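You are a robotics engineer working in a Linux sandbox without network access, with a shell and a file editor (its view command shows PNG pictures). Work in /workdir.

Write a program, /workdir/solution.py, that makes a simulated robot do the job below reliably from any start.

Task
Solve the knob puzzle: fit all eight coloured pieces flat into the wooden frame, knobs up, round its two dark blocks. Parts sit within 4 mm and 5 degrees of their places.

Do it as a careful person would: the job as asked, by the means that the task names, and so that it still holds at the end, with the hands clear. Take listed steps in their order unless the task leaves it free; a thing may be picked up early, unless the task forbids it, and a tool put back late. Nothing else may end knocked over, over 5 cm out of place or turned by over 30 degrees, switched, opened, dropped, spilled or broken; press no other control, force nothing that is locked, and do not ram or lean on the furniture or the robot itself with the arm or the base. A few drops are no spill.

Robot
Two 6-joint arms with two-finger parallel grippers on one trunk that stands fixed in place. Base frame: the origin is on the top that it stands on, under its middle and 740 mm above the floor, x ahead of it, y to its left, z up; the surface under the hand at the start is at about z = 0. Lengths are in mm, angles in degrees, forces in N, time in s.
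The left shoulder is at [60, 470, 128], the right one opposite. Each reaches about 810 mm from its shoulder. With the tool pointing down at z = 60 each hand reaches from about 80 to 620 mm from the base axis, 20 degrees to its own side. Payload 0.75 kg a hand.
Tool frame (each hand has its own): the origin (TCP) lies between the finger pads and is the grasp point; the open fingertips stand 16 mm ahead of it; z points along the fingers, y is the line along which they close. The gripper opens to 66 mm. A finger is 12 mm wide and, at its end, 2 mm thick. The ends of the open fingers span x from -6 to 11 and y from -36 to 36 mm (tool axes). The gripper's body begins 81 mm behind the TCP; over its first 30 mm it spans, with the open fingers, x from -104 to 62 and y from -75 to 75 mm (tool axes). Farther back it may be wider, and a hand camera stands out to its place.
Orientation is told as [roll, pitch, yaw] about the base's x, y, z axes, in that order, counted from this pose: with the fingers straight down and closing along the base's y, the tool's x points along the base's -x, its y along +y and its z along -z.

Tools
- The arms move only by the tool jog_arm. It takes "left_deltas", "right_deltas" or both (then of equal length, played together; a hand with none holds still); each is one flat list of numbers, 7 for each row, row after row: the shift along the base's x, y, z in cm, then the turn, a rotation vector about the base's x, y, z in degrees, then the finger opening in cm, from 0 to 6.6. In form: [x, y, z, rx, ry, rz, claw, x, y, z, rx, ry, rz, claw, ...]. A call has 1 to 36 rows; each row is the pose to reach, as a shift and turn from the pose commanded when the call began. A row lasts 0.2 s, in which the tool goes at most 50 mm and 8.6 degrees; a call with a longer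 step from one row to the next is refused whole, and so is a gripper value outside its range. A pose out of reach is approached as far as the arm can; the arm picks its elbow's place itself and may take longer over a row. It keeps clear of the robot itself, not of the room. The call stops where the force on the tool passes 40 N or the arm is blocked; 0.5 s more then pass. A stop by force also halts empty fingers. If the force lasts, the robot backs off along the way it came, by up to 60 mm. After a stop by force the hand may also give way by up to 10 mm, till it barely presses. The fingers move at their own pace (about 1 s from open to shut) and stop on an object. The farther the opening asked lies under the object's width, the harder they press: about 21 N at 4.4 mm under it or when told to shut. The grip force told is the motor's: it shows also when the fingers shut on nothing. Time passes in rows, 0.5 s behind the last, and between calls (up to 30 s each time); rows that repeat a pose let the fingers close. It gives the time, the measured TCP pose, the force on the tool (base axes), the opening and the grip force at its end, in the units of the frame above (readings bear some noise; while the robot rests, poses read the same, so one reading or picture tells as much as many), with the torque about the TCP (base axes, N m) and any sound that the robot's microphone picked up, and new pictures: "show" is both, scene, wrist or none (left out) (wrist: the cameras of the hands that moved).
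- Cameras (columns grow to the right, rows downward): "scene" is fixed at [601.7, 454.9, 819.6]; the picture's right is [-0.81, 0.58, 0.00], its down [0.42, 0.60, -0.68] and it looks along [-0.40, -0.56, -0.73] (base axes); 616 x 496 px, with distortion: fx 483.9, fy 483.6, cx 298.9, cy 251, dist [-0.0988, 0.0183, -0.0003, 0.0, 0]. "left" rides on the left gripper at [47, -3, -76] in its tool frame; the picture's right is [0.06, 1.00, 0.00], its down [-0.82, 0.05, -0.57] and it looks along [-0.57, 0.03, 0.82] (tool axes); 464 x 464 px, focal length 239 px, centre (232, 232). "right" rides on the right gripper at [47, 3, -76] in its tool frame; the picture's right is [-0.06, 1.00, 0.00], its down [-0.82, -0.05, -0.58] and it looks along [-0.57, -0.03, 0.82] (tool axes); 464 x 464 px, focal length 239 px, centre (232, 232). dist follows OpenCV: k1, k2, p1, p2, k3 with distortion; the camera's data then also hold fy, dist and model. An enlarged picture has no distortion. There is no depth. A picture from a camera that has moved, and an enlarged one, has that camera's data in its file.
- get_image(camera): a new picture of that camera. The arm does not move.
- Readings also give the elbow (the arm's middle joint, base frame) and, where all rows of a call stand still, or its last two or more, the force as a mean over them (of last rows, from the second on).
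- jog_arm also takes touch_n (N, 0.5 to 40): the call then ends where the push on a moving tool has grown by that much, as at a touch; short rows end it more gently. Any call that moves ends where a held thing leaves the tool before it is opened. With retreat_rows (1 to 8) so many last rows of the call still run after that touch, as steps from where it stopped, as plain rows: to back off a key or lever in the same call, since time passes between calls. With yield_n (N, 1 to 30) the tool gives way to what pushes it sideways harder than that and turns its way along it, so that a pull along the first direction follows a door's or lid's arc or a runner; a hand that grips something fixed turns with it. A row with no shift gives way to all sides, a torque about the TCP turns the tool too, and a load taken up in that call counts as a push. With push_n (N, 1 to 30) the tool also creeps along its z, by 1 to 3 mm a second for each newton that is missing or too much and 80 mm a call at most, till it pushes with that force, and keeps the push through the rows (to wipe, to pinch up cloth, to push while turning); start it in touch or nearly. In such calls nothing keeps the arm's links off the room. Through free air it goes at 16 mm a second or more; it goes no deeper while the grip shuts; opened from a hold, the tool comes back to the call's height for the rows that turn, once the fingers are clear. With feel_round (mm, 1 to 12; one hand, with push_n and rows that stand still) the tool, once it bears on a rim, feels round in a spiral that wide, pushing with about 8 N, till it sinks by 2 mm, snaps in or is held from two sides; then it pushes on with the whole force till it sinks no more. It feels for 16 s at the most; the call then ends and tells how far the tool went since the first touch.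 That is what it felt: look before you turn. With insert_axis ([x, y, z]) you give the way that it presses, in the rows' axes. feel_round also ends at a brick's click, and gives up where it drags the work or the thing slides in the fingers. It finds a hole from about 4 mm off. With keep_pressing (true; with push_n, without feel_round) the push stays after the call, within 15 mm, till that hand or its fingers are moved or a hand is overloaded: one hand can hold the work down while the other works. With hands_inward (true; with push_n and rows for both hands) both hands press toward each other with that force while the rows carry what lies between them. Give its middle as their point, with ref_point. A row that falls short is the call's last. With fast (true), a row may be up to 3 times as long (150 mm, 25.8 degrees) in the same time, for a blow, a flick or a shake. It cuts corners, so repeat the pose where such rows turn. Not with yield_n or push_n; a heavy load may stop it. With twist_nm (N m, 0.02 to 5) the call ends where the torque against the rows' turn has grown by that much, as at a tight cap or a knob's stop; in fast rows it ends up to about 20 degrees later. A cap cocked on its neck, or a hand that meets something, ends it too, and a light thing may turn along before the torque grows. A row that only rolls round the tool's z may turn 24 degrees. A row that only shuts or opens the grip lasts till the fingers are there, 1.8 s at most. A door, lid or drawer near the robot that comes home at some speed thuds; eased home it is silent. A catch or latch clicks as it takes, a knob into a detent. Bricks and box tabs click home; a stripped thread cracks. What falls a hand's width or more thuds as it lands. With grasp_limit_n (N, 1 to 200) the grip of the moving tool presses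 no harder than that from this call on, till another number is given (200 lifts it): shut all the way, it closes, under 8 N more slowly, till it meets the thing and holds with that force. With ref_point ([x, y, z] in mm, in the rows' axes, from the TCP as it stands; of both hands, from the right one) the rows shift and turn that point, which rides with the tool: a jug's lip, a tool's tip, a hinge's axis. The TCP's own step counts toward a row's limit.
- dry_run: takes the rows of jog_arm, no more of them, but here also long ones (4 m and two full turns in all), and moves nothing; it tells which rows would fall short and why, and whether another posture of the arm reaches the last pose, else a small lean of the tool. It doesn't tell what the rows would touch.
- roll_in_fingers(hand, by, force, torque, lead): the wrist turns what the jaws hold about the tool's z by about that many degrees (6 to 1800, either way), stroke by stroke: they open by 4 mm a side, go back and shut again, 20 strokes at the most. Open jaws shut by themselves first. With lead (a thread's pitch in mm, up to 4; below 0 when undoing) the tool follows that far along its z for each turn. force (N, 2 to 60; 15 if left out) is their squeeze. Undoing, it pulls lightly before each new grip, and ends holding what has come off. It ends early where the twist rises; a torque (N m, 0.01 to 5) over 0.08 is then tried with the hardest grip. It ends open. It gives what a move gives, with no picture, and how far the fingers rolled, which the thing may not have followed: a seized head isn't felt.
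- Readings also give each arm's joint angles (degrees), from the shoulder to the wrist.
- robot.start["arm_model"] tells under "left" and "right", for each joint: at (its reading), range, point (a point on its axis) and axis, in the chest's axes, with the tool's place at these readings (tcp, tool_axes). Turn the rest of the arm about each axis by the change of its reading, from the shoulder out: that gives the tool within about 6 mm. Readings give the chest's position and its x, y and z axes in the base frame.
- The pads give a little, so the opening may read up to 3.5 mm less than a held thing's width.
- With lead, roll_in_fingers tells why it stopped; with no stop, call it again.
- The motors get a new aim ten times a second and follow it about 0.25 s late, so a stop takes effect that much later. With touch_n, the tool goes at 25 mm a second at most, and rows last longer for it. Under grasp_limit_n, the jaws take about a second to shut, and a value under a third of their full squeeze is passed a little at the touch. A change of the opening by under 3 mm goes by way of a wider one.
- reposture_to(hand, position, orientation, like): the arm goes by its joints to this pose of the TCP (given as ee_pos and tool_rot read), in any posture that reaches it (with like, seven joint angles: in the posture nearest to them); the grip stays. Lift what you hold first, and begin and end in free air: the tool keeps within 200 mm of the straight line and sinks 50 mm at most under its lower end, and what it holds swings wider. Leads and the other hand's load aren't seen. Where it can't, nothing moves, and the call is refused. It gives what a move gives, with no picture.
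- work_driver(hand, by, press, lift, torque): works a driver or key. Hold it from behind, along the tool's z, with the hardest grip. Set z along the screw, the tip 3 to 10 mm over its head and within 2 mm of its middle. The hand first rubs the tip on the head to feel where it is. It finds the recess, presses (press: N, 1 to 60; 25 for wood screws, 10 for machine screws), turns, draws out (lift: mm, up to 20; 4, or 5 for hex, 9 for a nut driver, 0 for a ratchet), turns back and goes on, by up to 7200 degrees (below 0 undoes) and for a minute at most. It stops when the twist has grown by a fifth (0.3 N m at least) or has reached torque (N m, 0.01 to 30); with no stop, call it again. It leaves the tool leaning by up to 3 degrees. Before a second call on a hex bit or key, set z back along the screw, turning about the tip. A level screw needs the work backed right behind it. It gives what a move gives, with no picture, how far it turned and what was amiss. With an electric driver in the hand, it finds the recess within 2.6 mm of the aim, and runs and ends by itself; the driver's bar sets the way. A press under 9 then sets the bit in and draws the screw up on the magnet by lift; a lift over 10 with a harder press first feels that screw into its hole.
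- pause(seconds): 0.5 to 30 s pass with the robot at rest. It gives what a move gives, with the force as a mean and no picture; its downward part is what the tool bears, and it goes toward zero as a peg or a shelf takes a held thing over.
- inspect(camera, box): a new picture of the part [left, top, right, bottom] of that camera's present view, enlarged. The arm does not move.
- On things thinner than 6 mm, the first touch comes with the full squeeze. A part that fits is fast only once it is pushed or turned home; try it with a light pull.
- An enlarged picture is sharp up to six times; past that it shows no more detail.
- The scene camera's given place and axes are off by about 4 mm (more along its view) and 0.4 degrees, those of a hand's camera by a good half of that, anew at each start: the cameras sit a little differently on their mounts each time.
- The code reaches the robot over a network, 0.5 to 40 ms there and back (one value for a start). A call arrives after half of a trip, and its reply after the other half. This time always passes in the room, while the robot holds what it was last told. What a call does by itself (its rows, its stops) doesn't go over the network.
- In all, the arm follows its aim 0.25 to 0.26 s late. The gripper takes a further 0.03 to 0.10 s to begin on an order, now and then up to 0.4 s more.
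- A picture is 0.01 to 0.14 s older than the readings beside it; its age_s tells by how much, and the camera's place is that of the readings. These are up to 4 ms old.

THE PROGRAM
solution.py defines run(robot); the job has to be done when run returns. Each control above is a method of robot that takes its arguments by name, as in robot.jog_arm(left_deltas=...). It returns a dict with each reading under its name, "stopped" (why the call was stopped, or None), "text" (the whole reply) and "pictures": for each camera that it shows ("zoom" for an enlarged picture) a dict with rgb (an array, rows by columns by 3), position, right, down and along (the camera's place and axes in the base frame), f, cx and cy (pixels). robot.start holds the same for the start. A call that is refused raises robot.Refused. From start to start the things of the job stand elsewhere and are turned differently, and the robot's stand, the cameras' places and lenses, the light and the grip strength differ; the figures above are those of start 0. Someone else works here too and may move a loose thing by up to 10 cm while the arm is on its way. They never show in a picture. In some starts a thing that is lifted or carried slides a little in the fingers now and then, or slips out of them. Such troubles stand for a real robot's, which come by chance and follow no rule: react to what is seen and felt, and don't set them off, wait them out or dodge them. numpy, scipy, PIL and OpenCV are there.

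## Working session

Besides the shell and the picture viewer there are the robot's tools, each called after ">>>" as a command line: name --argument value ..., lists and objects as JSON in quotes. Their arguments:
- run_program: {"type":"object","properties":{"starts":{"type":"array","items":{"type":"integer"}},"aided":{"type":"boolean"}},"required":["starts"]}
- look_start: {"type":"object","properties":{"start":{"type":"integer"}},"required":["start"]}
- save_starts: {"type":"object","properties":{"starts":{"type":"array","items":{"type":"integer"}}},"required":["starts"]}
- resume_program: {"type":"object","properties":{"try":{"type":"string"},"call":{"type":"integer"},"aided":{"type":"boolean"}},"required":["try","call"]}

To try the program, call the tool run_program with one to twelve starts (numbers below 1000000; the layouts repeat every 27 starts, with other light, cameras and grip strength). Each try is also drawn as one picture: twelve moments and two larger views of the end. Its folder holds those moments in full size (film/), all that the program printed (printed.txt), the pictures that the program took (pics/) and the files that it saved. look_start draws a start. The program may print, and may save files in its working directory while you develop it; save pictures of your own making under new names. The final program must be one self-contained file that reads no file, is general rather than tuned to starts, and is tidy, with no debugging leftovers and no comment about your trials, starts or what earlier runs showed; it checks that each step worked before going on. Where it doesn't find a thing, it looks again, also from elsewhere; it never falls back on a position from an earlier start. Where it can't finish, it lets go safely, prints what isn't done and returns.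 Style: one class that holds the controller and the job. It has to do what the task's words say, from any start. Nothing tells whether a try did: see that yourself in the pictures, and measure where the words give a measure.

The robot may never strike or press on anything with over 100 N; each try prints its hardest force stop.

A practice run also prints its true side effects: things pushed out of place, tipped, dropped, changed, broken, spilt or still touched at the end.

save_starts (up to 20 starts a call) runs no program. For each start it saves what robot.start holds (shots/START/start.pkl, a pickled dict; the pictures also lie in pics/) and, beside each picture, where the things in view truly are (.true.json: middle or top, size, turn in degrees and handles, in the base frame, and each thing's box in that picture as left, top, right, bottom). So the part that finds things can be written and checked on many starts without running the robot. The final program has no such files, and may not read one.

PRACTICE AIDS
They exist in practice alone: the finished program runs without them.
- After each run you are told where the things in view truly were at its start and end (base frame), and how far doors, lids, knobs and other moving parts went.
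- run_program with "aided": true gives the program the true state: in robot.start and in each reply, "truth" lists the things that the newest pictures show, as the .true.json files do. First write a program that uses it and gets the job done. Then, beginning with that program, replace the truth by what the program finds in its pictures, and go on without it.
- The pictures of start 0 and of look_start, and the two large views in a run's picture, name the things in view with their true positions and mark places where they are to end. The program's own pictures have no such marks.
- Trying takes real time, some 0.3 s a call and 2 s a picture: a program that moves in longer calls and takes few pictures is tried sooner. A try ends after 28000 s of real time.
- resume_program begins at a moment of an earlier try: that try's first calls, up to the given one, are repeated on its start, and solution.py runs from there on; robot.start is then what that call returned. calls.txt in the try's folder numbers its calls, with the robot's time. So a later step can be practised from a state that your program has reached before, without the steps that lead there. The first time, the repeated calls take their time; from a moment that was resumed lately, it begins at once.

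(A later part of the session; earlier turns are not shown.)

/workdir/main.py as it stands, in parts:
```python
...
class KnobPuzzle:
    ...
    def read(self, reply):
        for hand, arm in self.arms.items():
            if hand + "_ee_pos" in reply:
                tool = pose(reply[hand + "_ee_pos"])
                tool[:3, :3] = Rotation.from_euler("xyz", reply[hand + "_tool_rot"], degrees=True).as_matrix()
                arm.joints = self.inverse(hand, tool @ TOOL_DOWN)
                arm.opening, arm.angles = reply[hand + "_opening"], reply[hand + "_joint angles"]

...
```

View /workdir/m.png

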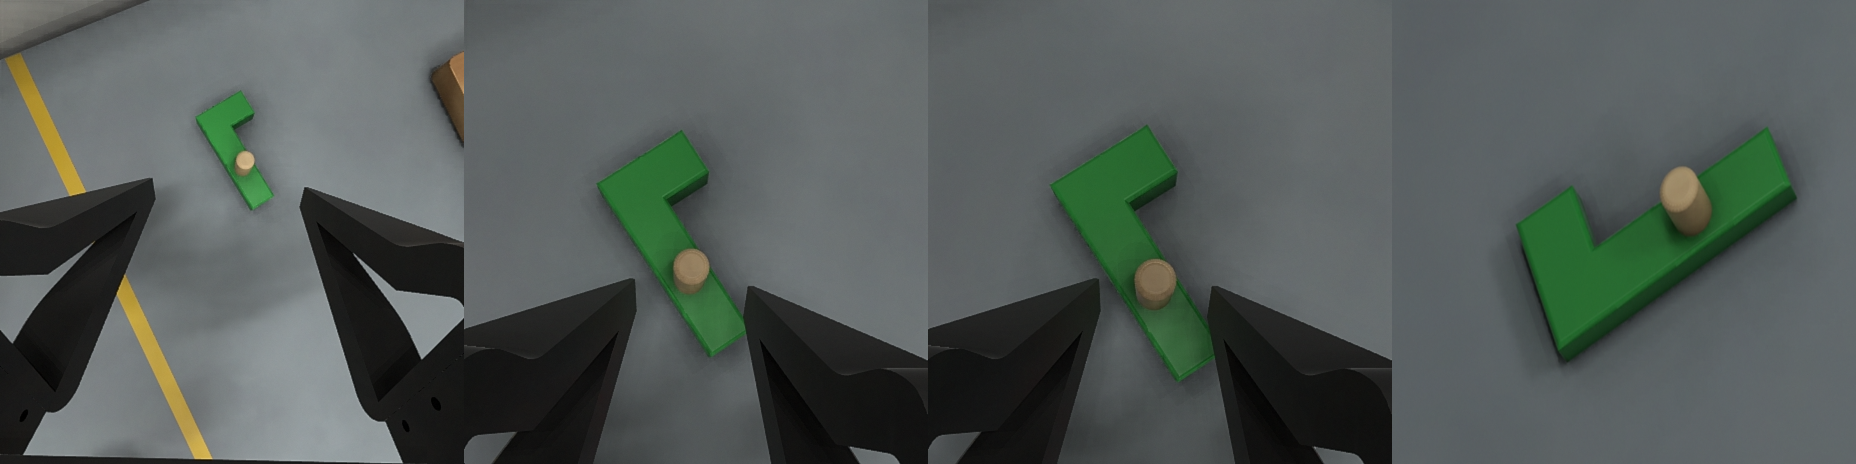

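```bash
cd /workdir && cat > lint.py <<'E'
import ast,re,collections
src=open('main.py').read(); tree=ast.parse(src)
words=collections.Counter(re.findall(r'[A-Za-z_]\w*',src))
for n in ast.walk(tree):
    if isinstance(n,(ast.FunctionDef,ast.ClassDef)) and words[n.name]<2 and n.name not in('run','__init__'): print('unused def',n.name)
    if isinstance(n,ast.FunctionDef):
        st={x.id for x in ast.walk(n) if isinstance(x,ast.Name) and isinstance(x.ctx,ast.Store)}|{a.arg for a in n.args.args}
        ld={x.id for x in ast.walk(n) if isinstance(x,ast.Name) and isinstance(x.ctx,ast.Load)}
        if st-ld-{'_'}: print(n.name,'unused',st-ld-{'_'})
for n in tree.body:
    for x in ast.walk(n) if isinstance(n,ast.Assign) else []:
        if isinstance(x,ast.Name) and isinstance(x.ctx,ast.Store) and words[x.id]<2: print('unused const',x.id)
print('long',[i+1 for i,l in enumerate(src.split('\n')) if len(l)>120], 'open(' in src)
E
python3 lint.py; cp main.py solution.py; cp main.py v8.py
```

```text
long [] False
```

>>> run_program --starts '[312,313,314,315,316,317,318,319,320,321,322,323]'

```text
start 312: the program ran to its end; ended at 854 s after 604 calls; force stops 0; side effects: none; picture: runs/042_start312/film.png
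truly, at the start (base frame, mm): wooden puzzle frame middle [436.0, -264.0, 9.0], turned -165.0 degrees; red puzzle piece middle [233.0, -267.0, 16.0], turned -79.0 degrees; blue puzzle piece middle [365.0, -419.0, 16.0], turned -30.0 degrees; yellow puzzle piece middle [245.0, -168.0, 16.0], turned 166.0 degrees; green puzzle piece middle [293.0, -32.0, 16.0], turned 32.0 degrees; orange puzzle piece middle [265.0, -490.0, 16.0], turned -179.0 degrees; pink puzzle piece middle [407.0, -54.0, 16.0], turned -176.0 degrees; purple puzzle piece middle [152.0, -166.0, 16.0], turned 103.0 degrees; white puzzle piece middle [379.0, 78.0, 16.0], turned -9.0 degrees; brown capacitor middle [361.0, 211.0, 29.0], turned -90.0 degrees; yellow fuse middle [361.0, 247.0, 19.0], turned -90.0 degrees; pink parts holder middle [385.0, 255.0, 8.0], turned -90.0 degrees; blue fuse middle [361.0, 275.0, 19.0], turned -90.0 degrees; green terminal block middle [413.0, 297.0, 20.0], turned -90.0 degrees
truly, at the end (base frame, mm): wooden puzzle frame middle [436.0, -264.0, 9.0], turned -165.0 degrees; red puzzle piece middle [387.0, -236.0, 26.0], turned -165.0 degrees; blue puzzle piece middle [432.0, -286.0, 26.0], turned -164.0 degrees; yellow puzzle piece middle [396.0, -306.0, 26.0], turned -165.0 degrees; green puzzle piece middle [455.0, -217.0, 26.0], turned -165.0 degrees; orange puzzle piece middle [464.0, -288.0, 26.0], turned -164.0 degrees; pink puzzle piece middle [395.0, -264.0, 26.0], turned -165.0 degrees; purple puzzle piece middle [490.0, -270.0, 26.0], turned -165.0 degrees; white puzzle piece middle [454.0, -249.0, 26.0], turned -165.0 degrees; blue fuse middle [361.0, 275.0, 19.0], turned -90.0 degrees; yellow fuse middle [361.0, 247.0, 19.0], turned -90.0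 degrees; green terminal block middle [413.0, 297.0, 20.0], turned -90.0 degrees; brown capacitor middle [361.0, 211.0, 29.0], turned -90.0 degrees; pink parts holder middle [385.0, 255.0, 8.0], turned -90.0 degrees; control board leaflet middle [614.0, 490.0, 133.0], turned -90.0 degrees
Looking again, since the orange piece is not seen upright in the fingers.
All eight pieces are seated.

start 313: the program ran to its end; ended at 716 s after 526 calls; force stops 0; side effects: none; picture: runs/042_start313/film.png
truly, at the start (base frame, mm): wooden puzzle frame middle [354.0, -176.0, 9.0], turned -75.0 degrees; red puzzle piece middle [407.0, 10.0, 16.0], turned -82.0 degrees; blue puzzle piece middle [523.0, -338.0, 16.0], turned -13.0 degrees; yellow puzzle piece middle [209.0, -233.0, 16.0], turned 171.0 degrees; green puzzle piece middle [279.0, 45.0, 16.0], turned -3.0 degrees; orange puzzle piece middle [262.0, -445.0, 16.0], turned 52.0 degrees; pink puzzle piece middle [522.0, -235.0, 16.0], turned 40.0 degrees; purple puzzle piece middle [406.0, -400.0, 16.0], turned 104.0 degrees; white puzzle piece middle [484.0, -7.0, 16.0], turned 175.0 degrees; brown capacitor middle [361.0, 211.0, 29.0], turned -90.0 degrees; green terminal block middle [413.0, 213.0, 20.0], turned -90.0 degrees; yellow fuse middle [361.0, 247.0, 19.0], turned -90.0 degrees; pink parts holder middle [385.0, 255.0, 8.0], turned -90.0 degrees; green terminal block middle [413.0, 255.0, 20.0], turned -90.0 degrees; blue fuse middle [361.0, 275.0, 19.0], turned -90.0 degrees; red fuse middle [361.0, 303.0, 19.0], turned -90.0 degrees
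truly, at the end (base frame, mm): wooden puzzle frame middle [354.0, -176.0, 9.0], turned -75.0 degrees; red puzzle piece middle [326.0, -225.0, 26.0], turned -75.0 degrees; blue puzzle piece middle [377.0, -180.0, 26.0], turned -75.0 degrees; yellow puzzle piece middle [396.0, -216.0, 26.0], turned -75.0 degrees; green puzzle piece middle [308.0, -157.0, 26.0], turned -75.0 degrees; orange puzzle piece middle [378.0, -148.0, 26.0], turned -75.0 degrees; pink puzzle piece middle [355.0, -217.0, 26.0], turned -75.0 degrees; purple puzzle piece middle [361.0, -122.0, 26.0], turned -75.0 degrees; white puzzle piece middle [340.0, -159.0, 26.0], turned -75.0 degrees; red fuse middle [361.0, 303.0, 19.0], turned -90.0 degrees; blue fuse middle [361.0, 275.0, 19.0], turned -90.0 degrees; yellow fuse middle [361.0, 247.0, 19.0], turned -90.0 degrees; green terminal block middle [413.0, 297.0, 20.0], turned -90.0 degrees; brown capacitor middle [361.0, 211.0, 29.0], turned -90.0 degrees; pink parts holder middle [385.0, 255.0, 8.0], turned -90.0 degrees; green terminal block middle [413.0, 255.0, 20.0], turned -90.0 degrees
All eight pieces are seated.

start 314: the program ran to its end; ended at 842 s after 635 calls; force stops 0; side effects: none; picture: runs/042_start314/film.png
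truly, at the start (base frame, mm): wooden puzzle frame middle [267.0, -180.0, 9.0], turned 8.0 degrees; red puzzle piece middle [442.0, -210.0, 16.0], turned 47.0 degrees; blue puzzle piece middle [473.0, -338.0, 16.0], turned 130.0 degrees; yellow puzzle piece middle [261.0, -15.0, 16.0], turned -71.0 degrees; green puzzle piece middle [142.0, -17.0, 16.0], turned 63.0 degrees; orange puzzle piece middle [194.0, -409.0, 16.0], turned 1.0 degrees; pink puzzle piece middle [539.0, 75.0, 16.0], turned -126.0 degrees; purple puzzle piece middle [362.0, -509.0, 16.0], turned 18.0 degrees; white puzzle piece middle [361.0, 30.0, 16.0], turned 128.0 degrees; brown capacitor middle [361.0, 211.0, 29.0], turned -90.0 degrees; green terminal block middle [413.0, 213.0, 20.0], turned -90.0 degrees; yellow fuse middle [361.0, 247.0, 19.0], turned -90.0 degrees; green terminal block middle [413.0, 255.0, 20.0], turned -90.0 degrees; pink parts holder middle [385.0, 255.0, 8.0], turned -90.0 degrees; blue fuse middle [361.0, 275.0, 19.0], turned -90.0 degrees; red fuse middle [361.0, 303.0, 19.0], turned -90.0 degrees
truly, at the end (base frame, mm): wooden puzzle frame middle [267.0, -179.0, 9.0], turned 9.0 degrees; red puzzle piece middle [313.0, -212.0, 26.0], turned 9.0 degrees; blue puzzle piece middle [274.0, -157.0, 26.0], turned 9.0 degrees; yellow puzzle piece middle [313.0, -142.0, 26.0], turned 8.0 degrees; green puzzle piece middle [244.0, -223.0, 26.0], turned 9.0 degrees; orange puzzle piece middle [244.0, -152.0, 26.0], turned 9.0 degrees; pink puzzle piece middle [309.0, -182.0, 26.0], turned 9.0 degrees; purple puzzle piece middle [215.0, -166.0, 26.0], turned 9.0 degrees; white puzzle piece middle [249.0, -191.0, 26.0], turned 9.0 degrees; red fuse middle [361.0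, 303.0, 19.0], turned -90.0 degrees; blue fuse middle [361.0, 275.0, 19.0], turned -90.0 degrees; yellow fuse middle [361.0, 247.0, 19.0], turned -90.0 degrees; green terminal block middle [413.0, 297.0, 20.0], turned -90.0 degrees; brown capacitor middle [361.0, 211.0, 29.0], turned -90.0 degrees; pink parts holder middle [385.0, 255.0, 8.0], turned -90.0 degrees; green terminal block middle [413.0, 255.0, 20.0], turned -90.0 degrees
All eight pieces are seated.

start 315: the program ran to its end; ended at 781 s after 556 calls; force stops 0; side effects: none; picture: runs/042_start315/film.png
truly, at the start (base frame, mm): wooden puzzle frame middle [367.0, -206.0, 9.0], turned -164.0 degrees; red puzzle piece middle [148.0, 98.0, 16.0], turned -71.0 degrees; blue puzzle piece middle [400.0, -402.0, 16.0], turned -26.0 degrees; yellow puzzle piece middle [149.0, -244.0, 16.0], turned 83.0 degrees; green puzzle piece middle [224.0, -107.0, 16.0], turned -84.0 degrees; orange puzzle piece middle [260.0, -489.0, 16.0], turned -41.0 degrees; pink puzzle piece middle [143.0, -98.0, 16.0], turned -31.0 degrees; purple puzzle piece middle [221.0, -360.0, 16.0], turned -59.0 degrees; white puzzle piece middle [333.0, 33.0, 16.0], turned -163.0 degrees; control board leaflet middle [514.0, 490.0, 133.0], turned -90.0 degrees; green terminal block middle [313.0, 297.0, 20.0], turned -90.0 degrees; purple stepper driver middle [315.0, 649.0, 12.0], turned -180.0 degrees; red fuse middle [261.0, 303.0, 19.0], turned -90.0 degrees; blue fuse middle [261.0, 275.0, 19.0], turned -90.0 degrees; pink parts holder middle [285.0, 255.0, 8.0], turned -90.0 degrees
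truly, at the end (base frame, mm): wooden puzzle frame middle [368.0, -205.0, 9.0], turned -164.0 degrees; red puzzle piece middle [318.0, -178.0, 26.0], turned -164.0 degrees; blue puzzle piece middle [364.0, -227.0, 26.0], turned -164.0 degrees; yellow puzzle piece middle [327.0, -248.0, 26.0], turned -164.0 degrees; green puzzle piece middle [386.0, -158.0, 26.0], turned -164.0 degrees; orange puzzle piece middle [395.0, -229.0, 26.0], turned -164.0 degrees; pink puzzle piece middle [327.0, -207.0, 26.0], turned -164.0 degrees; purple puzzle piece middle [422.0, -210.0, 26.0], turned -164.0 degrees; white puzzle piece middle [385.0, -190.0, 26.0], turned -164.0 degrees; red fuse middle [261.0, 303.0, 19.0], turned -90.0 degrees; blue fuse middle [261.0, 275.0, 19.0], turned -90.0 degrees; green terminal block middle [313.0, 297.0, 20.0], turned -90.0 degrees; pink parts holder middle [285.0, 255.0, 8.0], turned -90.0 degrees; control board leaflet middle [514.0, 490.0, 133.0], turned -90.0 degrees; purple stepper driver middle [315.0, 649.0, 12.0], turned -180.0 degrees
All eight pieces are seated.

start 316: the program ran to its end; ended at 929 s after 626 calls; force stops 0; side effects: none; picture: runs/042_start316/film.png
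truly, at the start (base frame, mm): wooden puzzle frame middle [369.0, -71.0, 9.0], turned 86.0 degrees; red puzzle piece middle [196.0, -48.0, 16.0], turned 128.0 degrees; blue puzzle piece middle [270.0, -505.0, 16.0], turned -151.0 degrees; yellow puzzle piece middle [16.0, -181.0, 16.0], turned 15.0 degrees; green puzzle piece middle [274.0, 116.0, 16.0], turned -176.0 degrees; orange puzzle piece middle [213.0, -360.0, 16.0], turned -155.0 degrees; pink puzzle piece middle [212.0, -178.0, 16.0], turned -143.0 degrees; purple puzzle piece middle [395.0, -308.0, 16.0], turned -163.0 degrees; white puzzle piece middle [392.0, 145.0, 16.0], turned 148.0 degrees; green terminal block middle [313.0, 213.0, 20.0], turned -90.0 degrees; brown capacitor middle [261.0, 211.0, 29.0], turned -90.0 degrees; green terminal block middle [313.0, 255.0, 20.0], turned -90.0 degrees; yellow fuse middle [261.0, 247.0, 19.0], turned -90.0 degrees; pink parts holder middle [285.0, 255.0, 8.0], turned -90.0 degrees; blue fuse middle [261.0, 275.0, 19.0], turned -90.0 degrees; green terminal block middle [313.0, 297.0, 20.0], turned -90.0 degrees
truly, at the end (base frame, mm): wooden puzzle frame middle [369.0, -71.0, 9.0], turned 86.0 degrees; red puzzle piece middle [412.0, -34.0, 26.0], turned 86.0 degrees; blue puzzle piece middle [350.0, -59.0, 26.0], turned 86.0 degrees; yellow puzzle piece middle [343.0, -19.0, 26.0], turned 87.0 degrees; green puzzle piece middle [406.0, -103.0, 26.0], turned 86.0 degrees; orange puzzle piece middle [337.0, -88.0, 26.0], turned 85.0 degrees; pink puzzle piece middle [382.0, -32.0, 26.0], turned 86.0 degrees; purple puzzle piece middle [345.0, -119.0, 26.0], turned 85.0 degrees; white puzzle piece middle [377.0, -92.0, 26.0], turned 86.0 degrees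; red fuse middle [261.0, 303.0, 19.0], turned -90.0 degrees; blue fuse middle [261.0, 275.0, 19.0], turned -90.0 degrees; green terminal block middle [313.0, 297.0, 20.0], turned -90.0 degrees; yellow fuse middle [261.0, 247.0, 19.0], turned -90.0 degrees; green terminal block middle [313.0, 255.0, 20.0], turned -90.0 degrees; pink parts holder middle [285.0, 255.0, 8.0], turned -90.0 degrees; brown capacitor middle [261.0, 211.0, 29.0], turned -90.0 degrees
Looking again, since the yellow piece was lost from sight.
All eight pieces are seated.

start 317: the program ran to its end; ended at 712 s after 532 calls; force stops 0; side effects: none; picture: runs/042_start317/film.png
truly, at the start (base frame, mm): wooden puzzle frame middle [369.0, -173.0, 9.0], turned -96.0 degrees; red puzzle piece middle [227.0, -137.0, 16.0], turned -96.0 degrees; blue puzzle piece middle [181.0, -314.0, 16.0], turned -94.0 degrees; yellow puzzle piece middle [547.0, -193.0, 16.0], turned 82.0 degrees; green puzzle piece middle [113.0, 38.0, 16.0], turned 157.0 degrees; orange puzzle piece middle [381.0, -369.0, 16.0], turned 92.0 degrees; pink puzzle piece middle [519.0, -337.0, 16.0], turned 84.0 degrees; purple puzzle piece middle [528.0, -459.0, 16.0], turned -44.0 degrees; white puzzle piece middle [448.0, 2.0, 16.0], turned -18.0 degrees; control board leaflet middle [614.0, 490.0, 133.0], turned -90.0 degrees; red fuse middle [361.0, 303.0, 19.0], turned -90.0 degrees; green terminal block middle [413.0, 297.0, 20.0], turned -90.0 degrees; purple stepper driver middle [415.0, 649.0, 12.0], turned -180.0 degrees; blue fuse middle [361.0, 275.0, 19.0], turned -90.0 degrees; green terminal block middle [413.0, 255.0, 20.0], turned -90.0 degrees; black relay middle [335.0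, 680.0, 18.0], turned -96.0 degrees
truly, at the end (base frame, mm): wooden puzzle frame middle [369.0, -173.0, 9.0], turned -96.0 degrees; red puzzle piece middle [325.0, -209.0, 26.0], turned -96.0 degrees; blue puzzle piece middle [388.0, -185.0, 26.0], turned -95.0 degrees; yellow puzzle piece middle [394.0, -225.0, 26.0], turned -96.0 degrees; green puzzle piece middle [333.0, -139.0, 26.0], turned -96.0 degrees; orange puzzle piece middle [401.0, -157.0, 26.0], turned -96.0 degrees; pink puzzle piece middle [355.0, -211.0, 26.0], turned -96.0 degrees; purple puzzle piece middle [395.0, -125.0, 26.0], turned -97.0 degrees; white puzzle piece middle [362.0, -152.0, 26.0], turned -96.0 degrees; red fuse middle [361.0, 303.0, 19.0], turned -90.0 degrees; blue fuse middle [361.0, 275.0, 19.0], turned -90.0 degrees; yellow fuse middle [361.0, 247.0, 19.0], turned -90.0 degrees; green terminal block middle [413.0, 297.0, 20.0], turned -90.0 degrees; brown capacitor middle [361.0, 211.0, 29.0], turned -90.0 degrees; pink parts holder middle [385.0, 255.0, 8.0], turned -90.0 degrees; green terminal block middle [413.0, 255.0, 20.0], turned -90.0 degrees
All eight pieces are seated.

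start 318: the program ran to its end; ended at 949 s after 681 calls; force stops 0; side effects: none; picture: runs/042_start318/film.png
truly, at the start (base frame, mm): wooden puzzle frame middle [499.0, -319.0, 9.0], turned 124.0 degrees; red puzzle piece middle [308.0, -194.0, 16.0], turned -10.0 degrees; blue puzzle piece middle [343.0, -346.0, 16.0], turned 169.0 degrees; yellow puzzle piece middle [236.0, -280.0, 16.0], turned -26.0 degrees; green puzzle piece middle [390.0, -87.0, 16.0], turned 129.0 degrees; orange puzzle piece middle [502.0, -492.0, 16.0], turned 40.0 degrees; pink puzzle piece middle [174.0, -117.0, 16.0], turned 122.0 degrees; purple puzzle piece middle [225.0, -426.0, 16.0], turned 118.0 degrees; white puzzle piece middle [623.0, -64.0, 16.0], turned -104.0 degrees; control board leaflet middle [614.0, 440.0, 133.0], turned -90.0 degrees; purple stepper driver middle [415.0, 599.0, 12.0], turned -180.0 degrees; black relay middle [335.0, 630.0, 18.0], turned -96.0 degrees; purple stepper driver middle [415.0, 657.0, 12.0], turned 95.0 degrees; red fuse middle [361.0, 253.0, 19.0], turned -90.0 degrees; green terminal block middle [413.0, 247.0, 20.0], turned -90.0 degrees; black relay middle [335.0, 705.0, 18.0], turned 2.0 degrees
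truly, at the end (base frame, mm): wooden puzzle frame middle [499.0, -319.0, 9.0], turned 124.0 degrees; red puzzle piece middle [510.0, -263.0, 26.0], turned 124.0 degrees; blue puzzle piece middle [477.0, -321.0, 26.0], turned 124.0 degrees; yellow puzzle piece middle [447.0, -293.0, 26.0], turned 124.0 degrees; green puzzle piece middle [549.0, -321.0, 26.0], turned 124.0 degrees; orange puzzle piece middle [485.0, -352.0, 26.0], turned 123.0 degrees; pink puzzle piece middle [485.0, -280.0, 26.0], turned 124.0 degrees; purple puzzle piece middle [510.0, -371.0, 26.0], turned 123.0 degrees; white puzzle piece middle [519.0, -330.0, 26.0], turned 124.0 degrees; red fuse middle [361.0, 253.0, 19.0], turned -90.0 degrees; blue fuse middle [361.0, 225.0, 19.0], turned -90.0 degrees; green terminal block middle [413.0, 247.0, 20.0], turned -90.0 degrees; yellow fuse middle [361.0, 197.0, 19.0], turned -90.0 degrees; pink parts holder middle [385.0, 205.0, 8.0], turned -90.0 degrees; brown capacitor middle [361.0, 161.0, 29.0], turned -90.0 degrees; green terminal block middle [413.0, 205.0, 20.0], turned -90.0 degrees
Looking again, since the red piece was lost from sight.
Looking again, since the right arm was stopped: stopped in row 8 (right hand): the held thing left the tool; the commanded pose is now the measured one.
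All eight pieces are seated.

start 319: the program ran to its end; ended at 862 s after 601 calls; force stops 0; side effects: none; picture: runs/042_start319/film.png
truly, at the start (base frame, mm): wooden puzzle frame middle [379.0, -219.0, 9.0], turned 176.0 degrees; red puzzle piece middle [500.0, 121.0, 16.0], turned -172.0 degrees; blue puzzle piece middle [219.0, -369.0, 16.0], turned -69.0 degrees; yellow puzzle piece middle [560.0, -96.0, 16.0], turned 171.0 degrees; green puzzle piece middle [189.0, 41.0, 16.0], turned 87.0 degrees; orange puzzle piece middle [628.0, -325.0, 16.0], turned 84.0 degrees; pink puzzle piece middle [336.0, 3.0, 16.0], turned -46.0 degrees; purple puzzle piece middle [214.0, -185.0, 16.0], turned 129.0 degrees; white puzzle piece middle [608.0, 8.0, 16.0], turned -49.0 degrees; brown capacitor middle [361.0, 211.0, 29.0], turned -90.0 degrees; green terminal block middle [413.0, 213.0, 20.0], turned -90.0 degrees; yellow fuse middle [361.0, 247.0, 19.0], turned -90.0 degrees; green terminal block middle [413.0, 255.0, 20.0], turned -90.0 degrees; pink parts holder middle [385.0, 255.0, 8.0], turned -90.0 degrees; blue fuse middle [361.0, 275.0, 19.0], turned -90.0 degrees; red fuse middle [361.0, 303.0, 19.0], turned -90.0 degrees
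truly, at the end (base frame, mm): wooden puzzle frame middle [379.0, -218.0, 9.0], turned 176.0 degrees; red puzzle piece middle [341.0, -176.0, 26.0], turned 176.0 degrees; blue puzzle piece middle [367.0, -238.0, 26.0], turned 177.0 degrees; yellow puzzle piece middle [327.0, -245.0, 26.0], turned 177.0 degrees; green puzzle piece middle [412.0, -180.0, 26.0], turned 176.0 degrees; orange puzzle piece middle [396.0, -250.0, 26.0], turned 177.0 degrees; pink puzzle piece middle [340.0, -206.0, 26.0], turned 177.0 degrees; purple puzzle piece middle [428.0, -242.0, 26.0], turned 177.0 degrees; white puzzle piece middle [398.0, -210.0, 26.0], turned 177.0 degrees; red fuse middle [361.0, 303.0, 19.0], turned -90.0 degrees; blue fuse middle [361.0, 275.0, 19.0], turned -90.0 degrees; yellow fuse middle [361.0, 247.0, 19.0], turned -90.0 degrees; green terminal block middle [413.0, 297.0, 20.0], turned -90.0 degrees; brown capacitor middle [361.0, 211.0, 29.0], turned -90.0 degrees; pink parts holder middle [385.0, 255.0, 8.0], turned -90.0 degrees; green terminal block middle [413.0, 255.0, 20.0], turned -90.0 degrees
All eight pieces are seated.

start 320: the program ran to its end; ended at 750 s after 563 calls; force stops 0; side effects: none; picture: runs/042_start320/film.png
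truly, at the start (base frame, mm): wooden puzzle frame middle [285.0, -198.0, 9.0], turned 171.0 degrees; red puzzle piece middle [405.0, 86.0, 16.0], turned -72.0 degrees; blue puzzle piece middle [121.0, -254.0, 16.0], turned -159.0 degrees; yellow puzzle piece middle [287.0, -371.0, 16.0], turned -5.0 degrees; green puzzle piece middle [165.0, -61.0, 16.0], turned -165.0 degrees; orange puzzle piece middle [224.0, -468.0, 16.0], turned 45.0 degrees; pink puzzle piece middle [169.0, 95.0, 16.0], turned -96.0 degrees; purple puzzle piece middle [417.0, -394.0, 16.0], turned 124.0 degrees; white puzzle piece middle [464.0, -131.0, 16.0], turned -104.0 degrees; control board leaflet middle [514.0, 490.0, 133.0], turned -90.0 degrees; green terminal block middle [313.0, 297.0, 20.0], turned -90.0 degrees; purple stepper driver middle [315.0, 649.0, 12.0], turned -180.0 degrees; red fuse middle [261.0, 303.0, 19.0], turned -90.0 degrees; green terminal block middle [313.0, 255.0, 20.0], turned -90.0 degrees; blue fuse middle [261.0, 275.0, 19.0], turned -90.0 degrees; pink parts holder middle [285.0, 255.0, 8.0], turned -90.0 degrees
truly, at the end (base frame, mm): wooden puzzle frame middle [286.0, -197.0, 9.0], turned 171.0 degrees; red puzzle piece middle [252.0, -151.0, 26.0], turned 171.0 degrees; blue puzzle piece middle [273.0, -216.0, 26.0], turned 171.0 degrees; yellow puzzle piece middle [231.0, -220.0, 26.0], turned 171.0 degrees; green puzzle piece middle [322.0, -162.0, 26.0], turned 171.0 degrees; orange puzzle piece middle [300.0, -230.0, 26.0], turned 171.0 degrees; pink puzzle piece middle [248.0, -181.0, 26.0], turned 171.0 degrees; purple puzzle piece middle [331.0, -225.0, 26.0], turned 171.0 degrees; white puzzle piece middle [307.0, -190.0, 26.0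], turned 171.0 degrees; red fuse middle [261.0, 303.0, 19.0], turned -90.0 degrees; blue fuse middle [261.0, 275.0, 19.0], turned -90.0 degrees; green terminal block middle [313.0, 297.0, 20.0], turned -90.0 degrees; yellow fuse middle [261.0, 247.0, 19.0], turned -90.0 degrees; green terminal block middle [313.0, 255.0, 20.0], turned -90.0 degrees; pink parts holder middle [285.0, 255.0, 8.0], turned -90.0 degrees; brown capacitor middle [261.0, 211.0, 29.0], turned -90.0 degrees
All eight pieces are seated.

start 321: the program ran to its end; ended at 884 s after 723 calls; force stops 0; side effects: none; picture: runs/042_start321/film.png
truly, at the start (base frame, mm): wooden puzzle frame middle [388.0, -200.0, 9.0], turned -90.0 degrees; red puzzle piece middle [232.0, -152.0, 16.0], turned -137.0 degrees; blue puzzle piece middle [231.0, -402.0, 16.0], turned 145.0 degrees; yellow puzzle piece middle [438.0, -342.0, 16.0], turned 85.0 degrees; green puzzle piece middle [246.0, 18.0, 16.0], turned 19.0 degrees; orange puzzle piece middle [525.0, -366.0, 16.0], turned -4.0 degrees; pink puzzle piece middle [556.0, -257.0, 16.0], turned -158.0 degrees; purple puzzle piece middle [303.0, -506.0, 16.0], turned 166.0 degrees; white puzzle piece middle [530.0, -150.0, 16.0], turned -57.0 degrees; brown capacitor middle [361.0, 211.0, 29.0], turned -90.0 degrees; green terminal block middle [413.0, 213.0, 20.0], turned -90.0 degrees; yellow fuse middle [361.0, 247.0, 19.0], turned -90.0 degrees; pink parts holder middle [385.0, 255.0, 8.0], turned -90.0 degrees; green terminal block middle [413.0, 255.0, 20.0], turned -90.0 degrees; blue fuse middle [361.0, 275.0, 19.0], turned -90.0 degrees; red fuse middle [361.0, 303.0, 19.0], turned -90.0 degrees
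truly, at the end (base frame, mm): wooden puzzle frame middle [388.0, -200.0, 9.0], turned -90.0 degrees; red puzzle piece middle [349.0, -239.0, 26.0], turned -90.0 degrees; blue puzzle piece middle [409.0, -210.0, 26.0], turned -90.0 degrees; yellow puzzle piece middle [418.0, -249.0, 26.0], turned -90.0 degrees; green puzzle piece middle [348.0, -169.0, 26.0], turned -91.0 degrees; orange puzzle piece middle [419.0, -180.0, 26.0], turned -90.0 degrees; pink puzzle piece middle [378.0, -240.0, 26.0], turned -90.0 degrees; purple puzzle piece middle [409.0, -149.0, 26.0], turned -90.0 degrees; white puzzle piece middle [379.0, -179.0, 26.0], turned -91.0 degrees; red fuse middle [361.0, 303.0, 19.0], turned -90.0 degrees; blue fuse middle [361.0, 275.0, 19.0], turned -90.0 degrees; yellow fuse middle [361.0, 247.0, 19.0], turned -90.0 degrees; green terminal block middle [413.0, 297.0, 20.0], turned -90.0 degrees; brown capacitor middle [361.0, 211.0, 29.0], turned -90.0 degrees; pink parts holder middle [385.0, 255.0, 8.0], turned -90.0 degrees; green terminal block middle [413.0, 255.0, 20.0], turned -90.0 degrees
Looking again, since the red piece was lost from sight.
All eight pieces are seated.

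start 322: the program ran to its end; ended at 809 s after 574 calls; force stops 0; side effects: none; picture: runs/042_start322/film.png
truly, at the start (base frame, mm): wooden puzzle frame middle [407.0, -165.0, 9.0], turned 161.0 degrees; red puzzle piece middle [479.0, 157.0, 16.0], turned -77.0 degrees; blue puzzle piece middle [456.0, -467.0, 16.0], turned -179.0 degrees; yellow puzzle piece middle [235.0, -84.0, 16.0], turned 63.0 degrees; green puzzle piece middle [156.0, 80.0, 16.0], turned 13.0 degrees; orange puzzle piece middle [342.0, -389.0, 16.0], turned 10.0 degrees; pink puzzle piece middle [220.0, -213.0, 16.0], turned -32.0 degrees; purple puzzle piece middle [239.0, -391.0, 16.0], turned 109.0 degrees; white puzzle piece middle [336.0, 80.0, 16.0], turned 36.0 degrees; brown capacitor middle [361.0, 211.0, 29.0], turned -90.0 degrees; green terminal block middle [413.0, 213.0, 20.0], turned -90.0 degrees; yellow fuse middle [361.0, 247.0, 19.0], turned -90.0 degrees; pink parts holder middle [385.0, 255.0, 8.0], turned -90.0 degrees; blue fuse middle [361.0, 275.0, 19.0], turned -90.0 degrees; green terminal block middle [413.0, 255.0, 20.0], turned -90.0 degrees; red fuse middle [361.0, 303.0, 19.0], turned -90.0 degrees
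truly, at the end (base frame, mm): wooden puzzle frame middle [407.0, -164.0, 9.0], turned 161.0 degrees; red puzzle piece middle [383.0, -113.0, 26.0], turned 161.0 degrees; blue puzzle piece middle [391.0, -180.0, 26.0], turned 161.0 degrees; yellow puzzle piece middle [351.0, -176.0, 26.0], turned 161.0 degrees; green puzzle piece middle [449.0, -136.0, 26.0], turned 161.0 degrees; orange puzzle piece middle [416.0, -199.0, 26.0], turned 161.0 degrees; pink puzzle piece middle [373.0, -142.0, 26.0], turned 161.0 degrees; purple puzzle piece middle [448.0, -200.0, 26.0], turned 160.0 degrees; white puzzle piece middle [430.0, -161.0, 26.0], turned 161.0 degrees; red fuse middle [361.0, 303.0, 19.0], turned -90.0 degrees; blue fuse middle [361.0, 275.0, 19.0], turned -90.0 degrees; yellow fuse middle [361.0, 247.0, 19.0], turned -90.0 degrees; green terminal block middle [413.0, 297.0, 20.0], turned -90.0 degrees; brown capacitor middle [361.0, 211.0, 29.0], turned -90.0 degrees; pink parts holder middle [385.0, 255.0, 8.0], turned -90.0 degrees; green terminal block middle [413.0, 255.0, 20.0], turned -90.0 degrees
All eight pieces are seated.

start 323: the program ran to its end; ended at 799 s after 568 calls; force stops 0; side effects: none; picture: runs/042_start323/film.png
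truly, at the start (base frame, mm): wooden puzzle frame middle [219.0, -261.0, 9.0], turned -23.0 degrees; red puzzle piece middle [311.0, -17.0, 16.0], turned -23.0 degrees; blue puzzle piece middle [264.0, -435.0, 16.0], turned -115.0 degrees; yellow puzzle piece middle [497.0, -307.0, 16.0], turned 31.0 degrees; green puzzle piece middle [361.0, 77.0, 16.0], turned -56.0 degrees; orange puzzle piece middle [511.0, -452.0, 16.0], turned -180.0 degrees; pink puzzle piece middle [409.0, -183.0, 16.0], turned -44.0 degrees; purple puzzle piece middle [376.0, -509.0, 16.0], turned -177.0 degrees; white puzzle piece middle [522.0, -65.0, 16.0], turned -26.0 degrees; control board leaflet middle [614.0, 490.0, 133.0], turned -90.0 degrees; red fuse middle [361.0, 303.0, 19.0], turned -90.0 degrees; green terminal block middle [413.0, 297.0, 20.0], turned -90.0 degrees; purple stepper driver middle [415.0, 649.0, 12.0], turned -180.0 degrees; blue fuse middle [361.0, 275.0, 19.0], turned -90.0 degrees; green terminal block middle [413.0, 255.0, 20.0], turned -90.0 degrees; black relay middle [335.0, 680.0, 18.0], turned -96.0 degrees
truly, at the end (base frame, mm): wooden puzzle frame middle [219.0, -261.0, 9.0], turned -23.0 degrees; red puzzle piece middle [240.0, -314.0, 26.0], turned -23.0 degrees; blue puzzle piece middle [237.0, -246.0, 26.0], turned -23.0 degrees; yellow puzzle piece middle [276.0, -254.0, 26.0], turned -23.0 degrees; green puzzle piece middle [175.0, -285.0, 26.0], turned -23.0 degrees; orange puzzle piece middle [213.0, -225.0, 26.0], turned -24.0 degrees; pink puzzle piece middle [251.0, -287.0, 26.0], turned -23.0 degrees; purple puzzle piece middle [181.0, -222.0, 26.0], turned -24.0 degrees; white puzzle piece middle [198.0, -262.0, 26.0],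 turned -24.0 degrees; red fuse middle [361.0, 303.0, 19.0], turned -90.0 degrees; blue fuse middle [361.0, 275.0, 19.0], turned -90.0 degrees; yellow fuse middle [361.0, 247.0, 19.0], turned -90.0 degrees; green terminal block middle [413.0, 297.0, 20.0], turned -90.0 degrees; brown capacitor middle [361.0, 211.0, 29.0], turned -90.0 degrees; pink parts holder middle [385.0, 255.0, 8.0], turned -90.0 degrees; green terminal block middle [413.0, 255.0, 20.0], turned -90.0 degrees
All eight pieces are seated.
```

```bash
cd /workdir; cmp main.py solution.py && cmp v8.py solution.py && echo same; ls runs | tail -3
```

```text
same
042_start321
042_start322
042_start323
```

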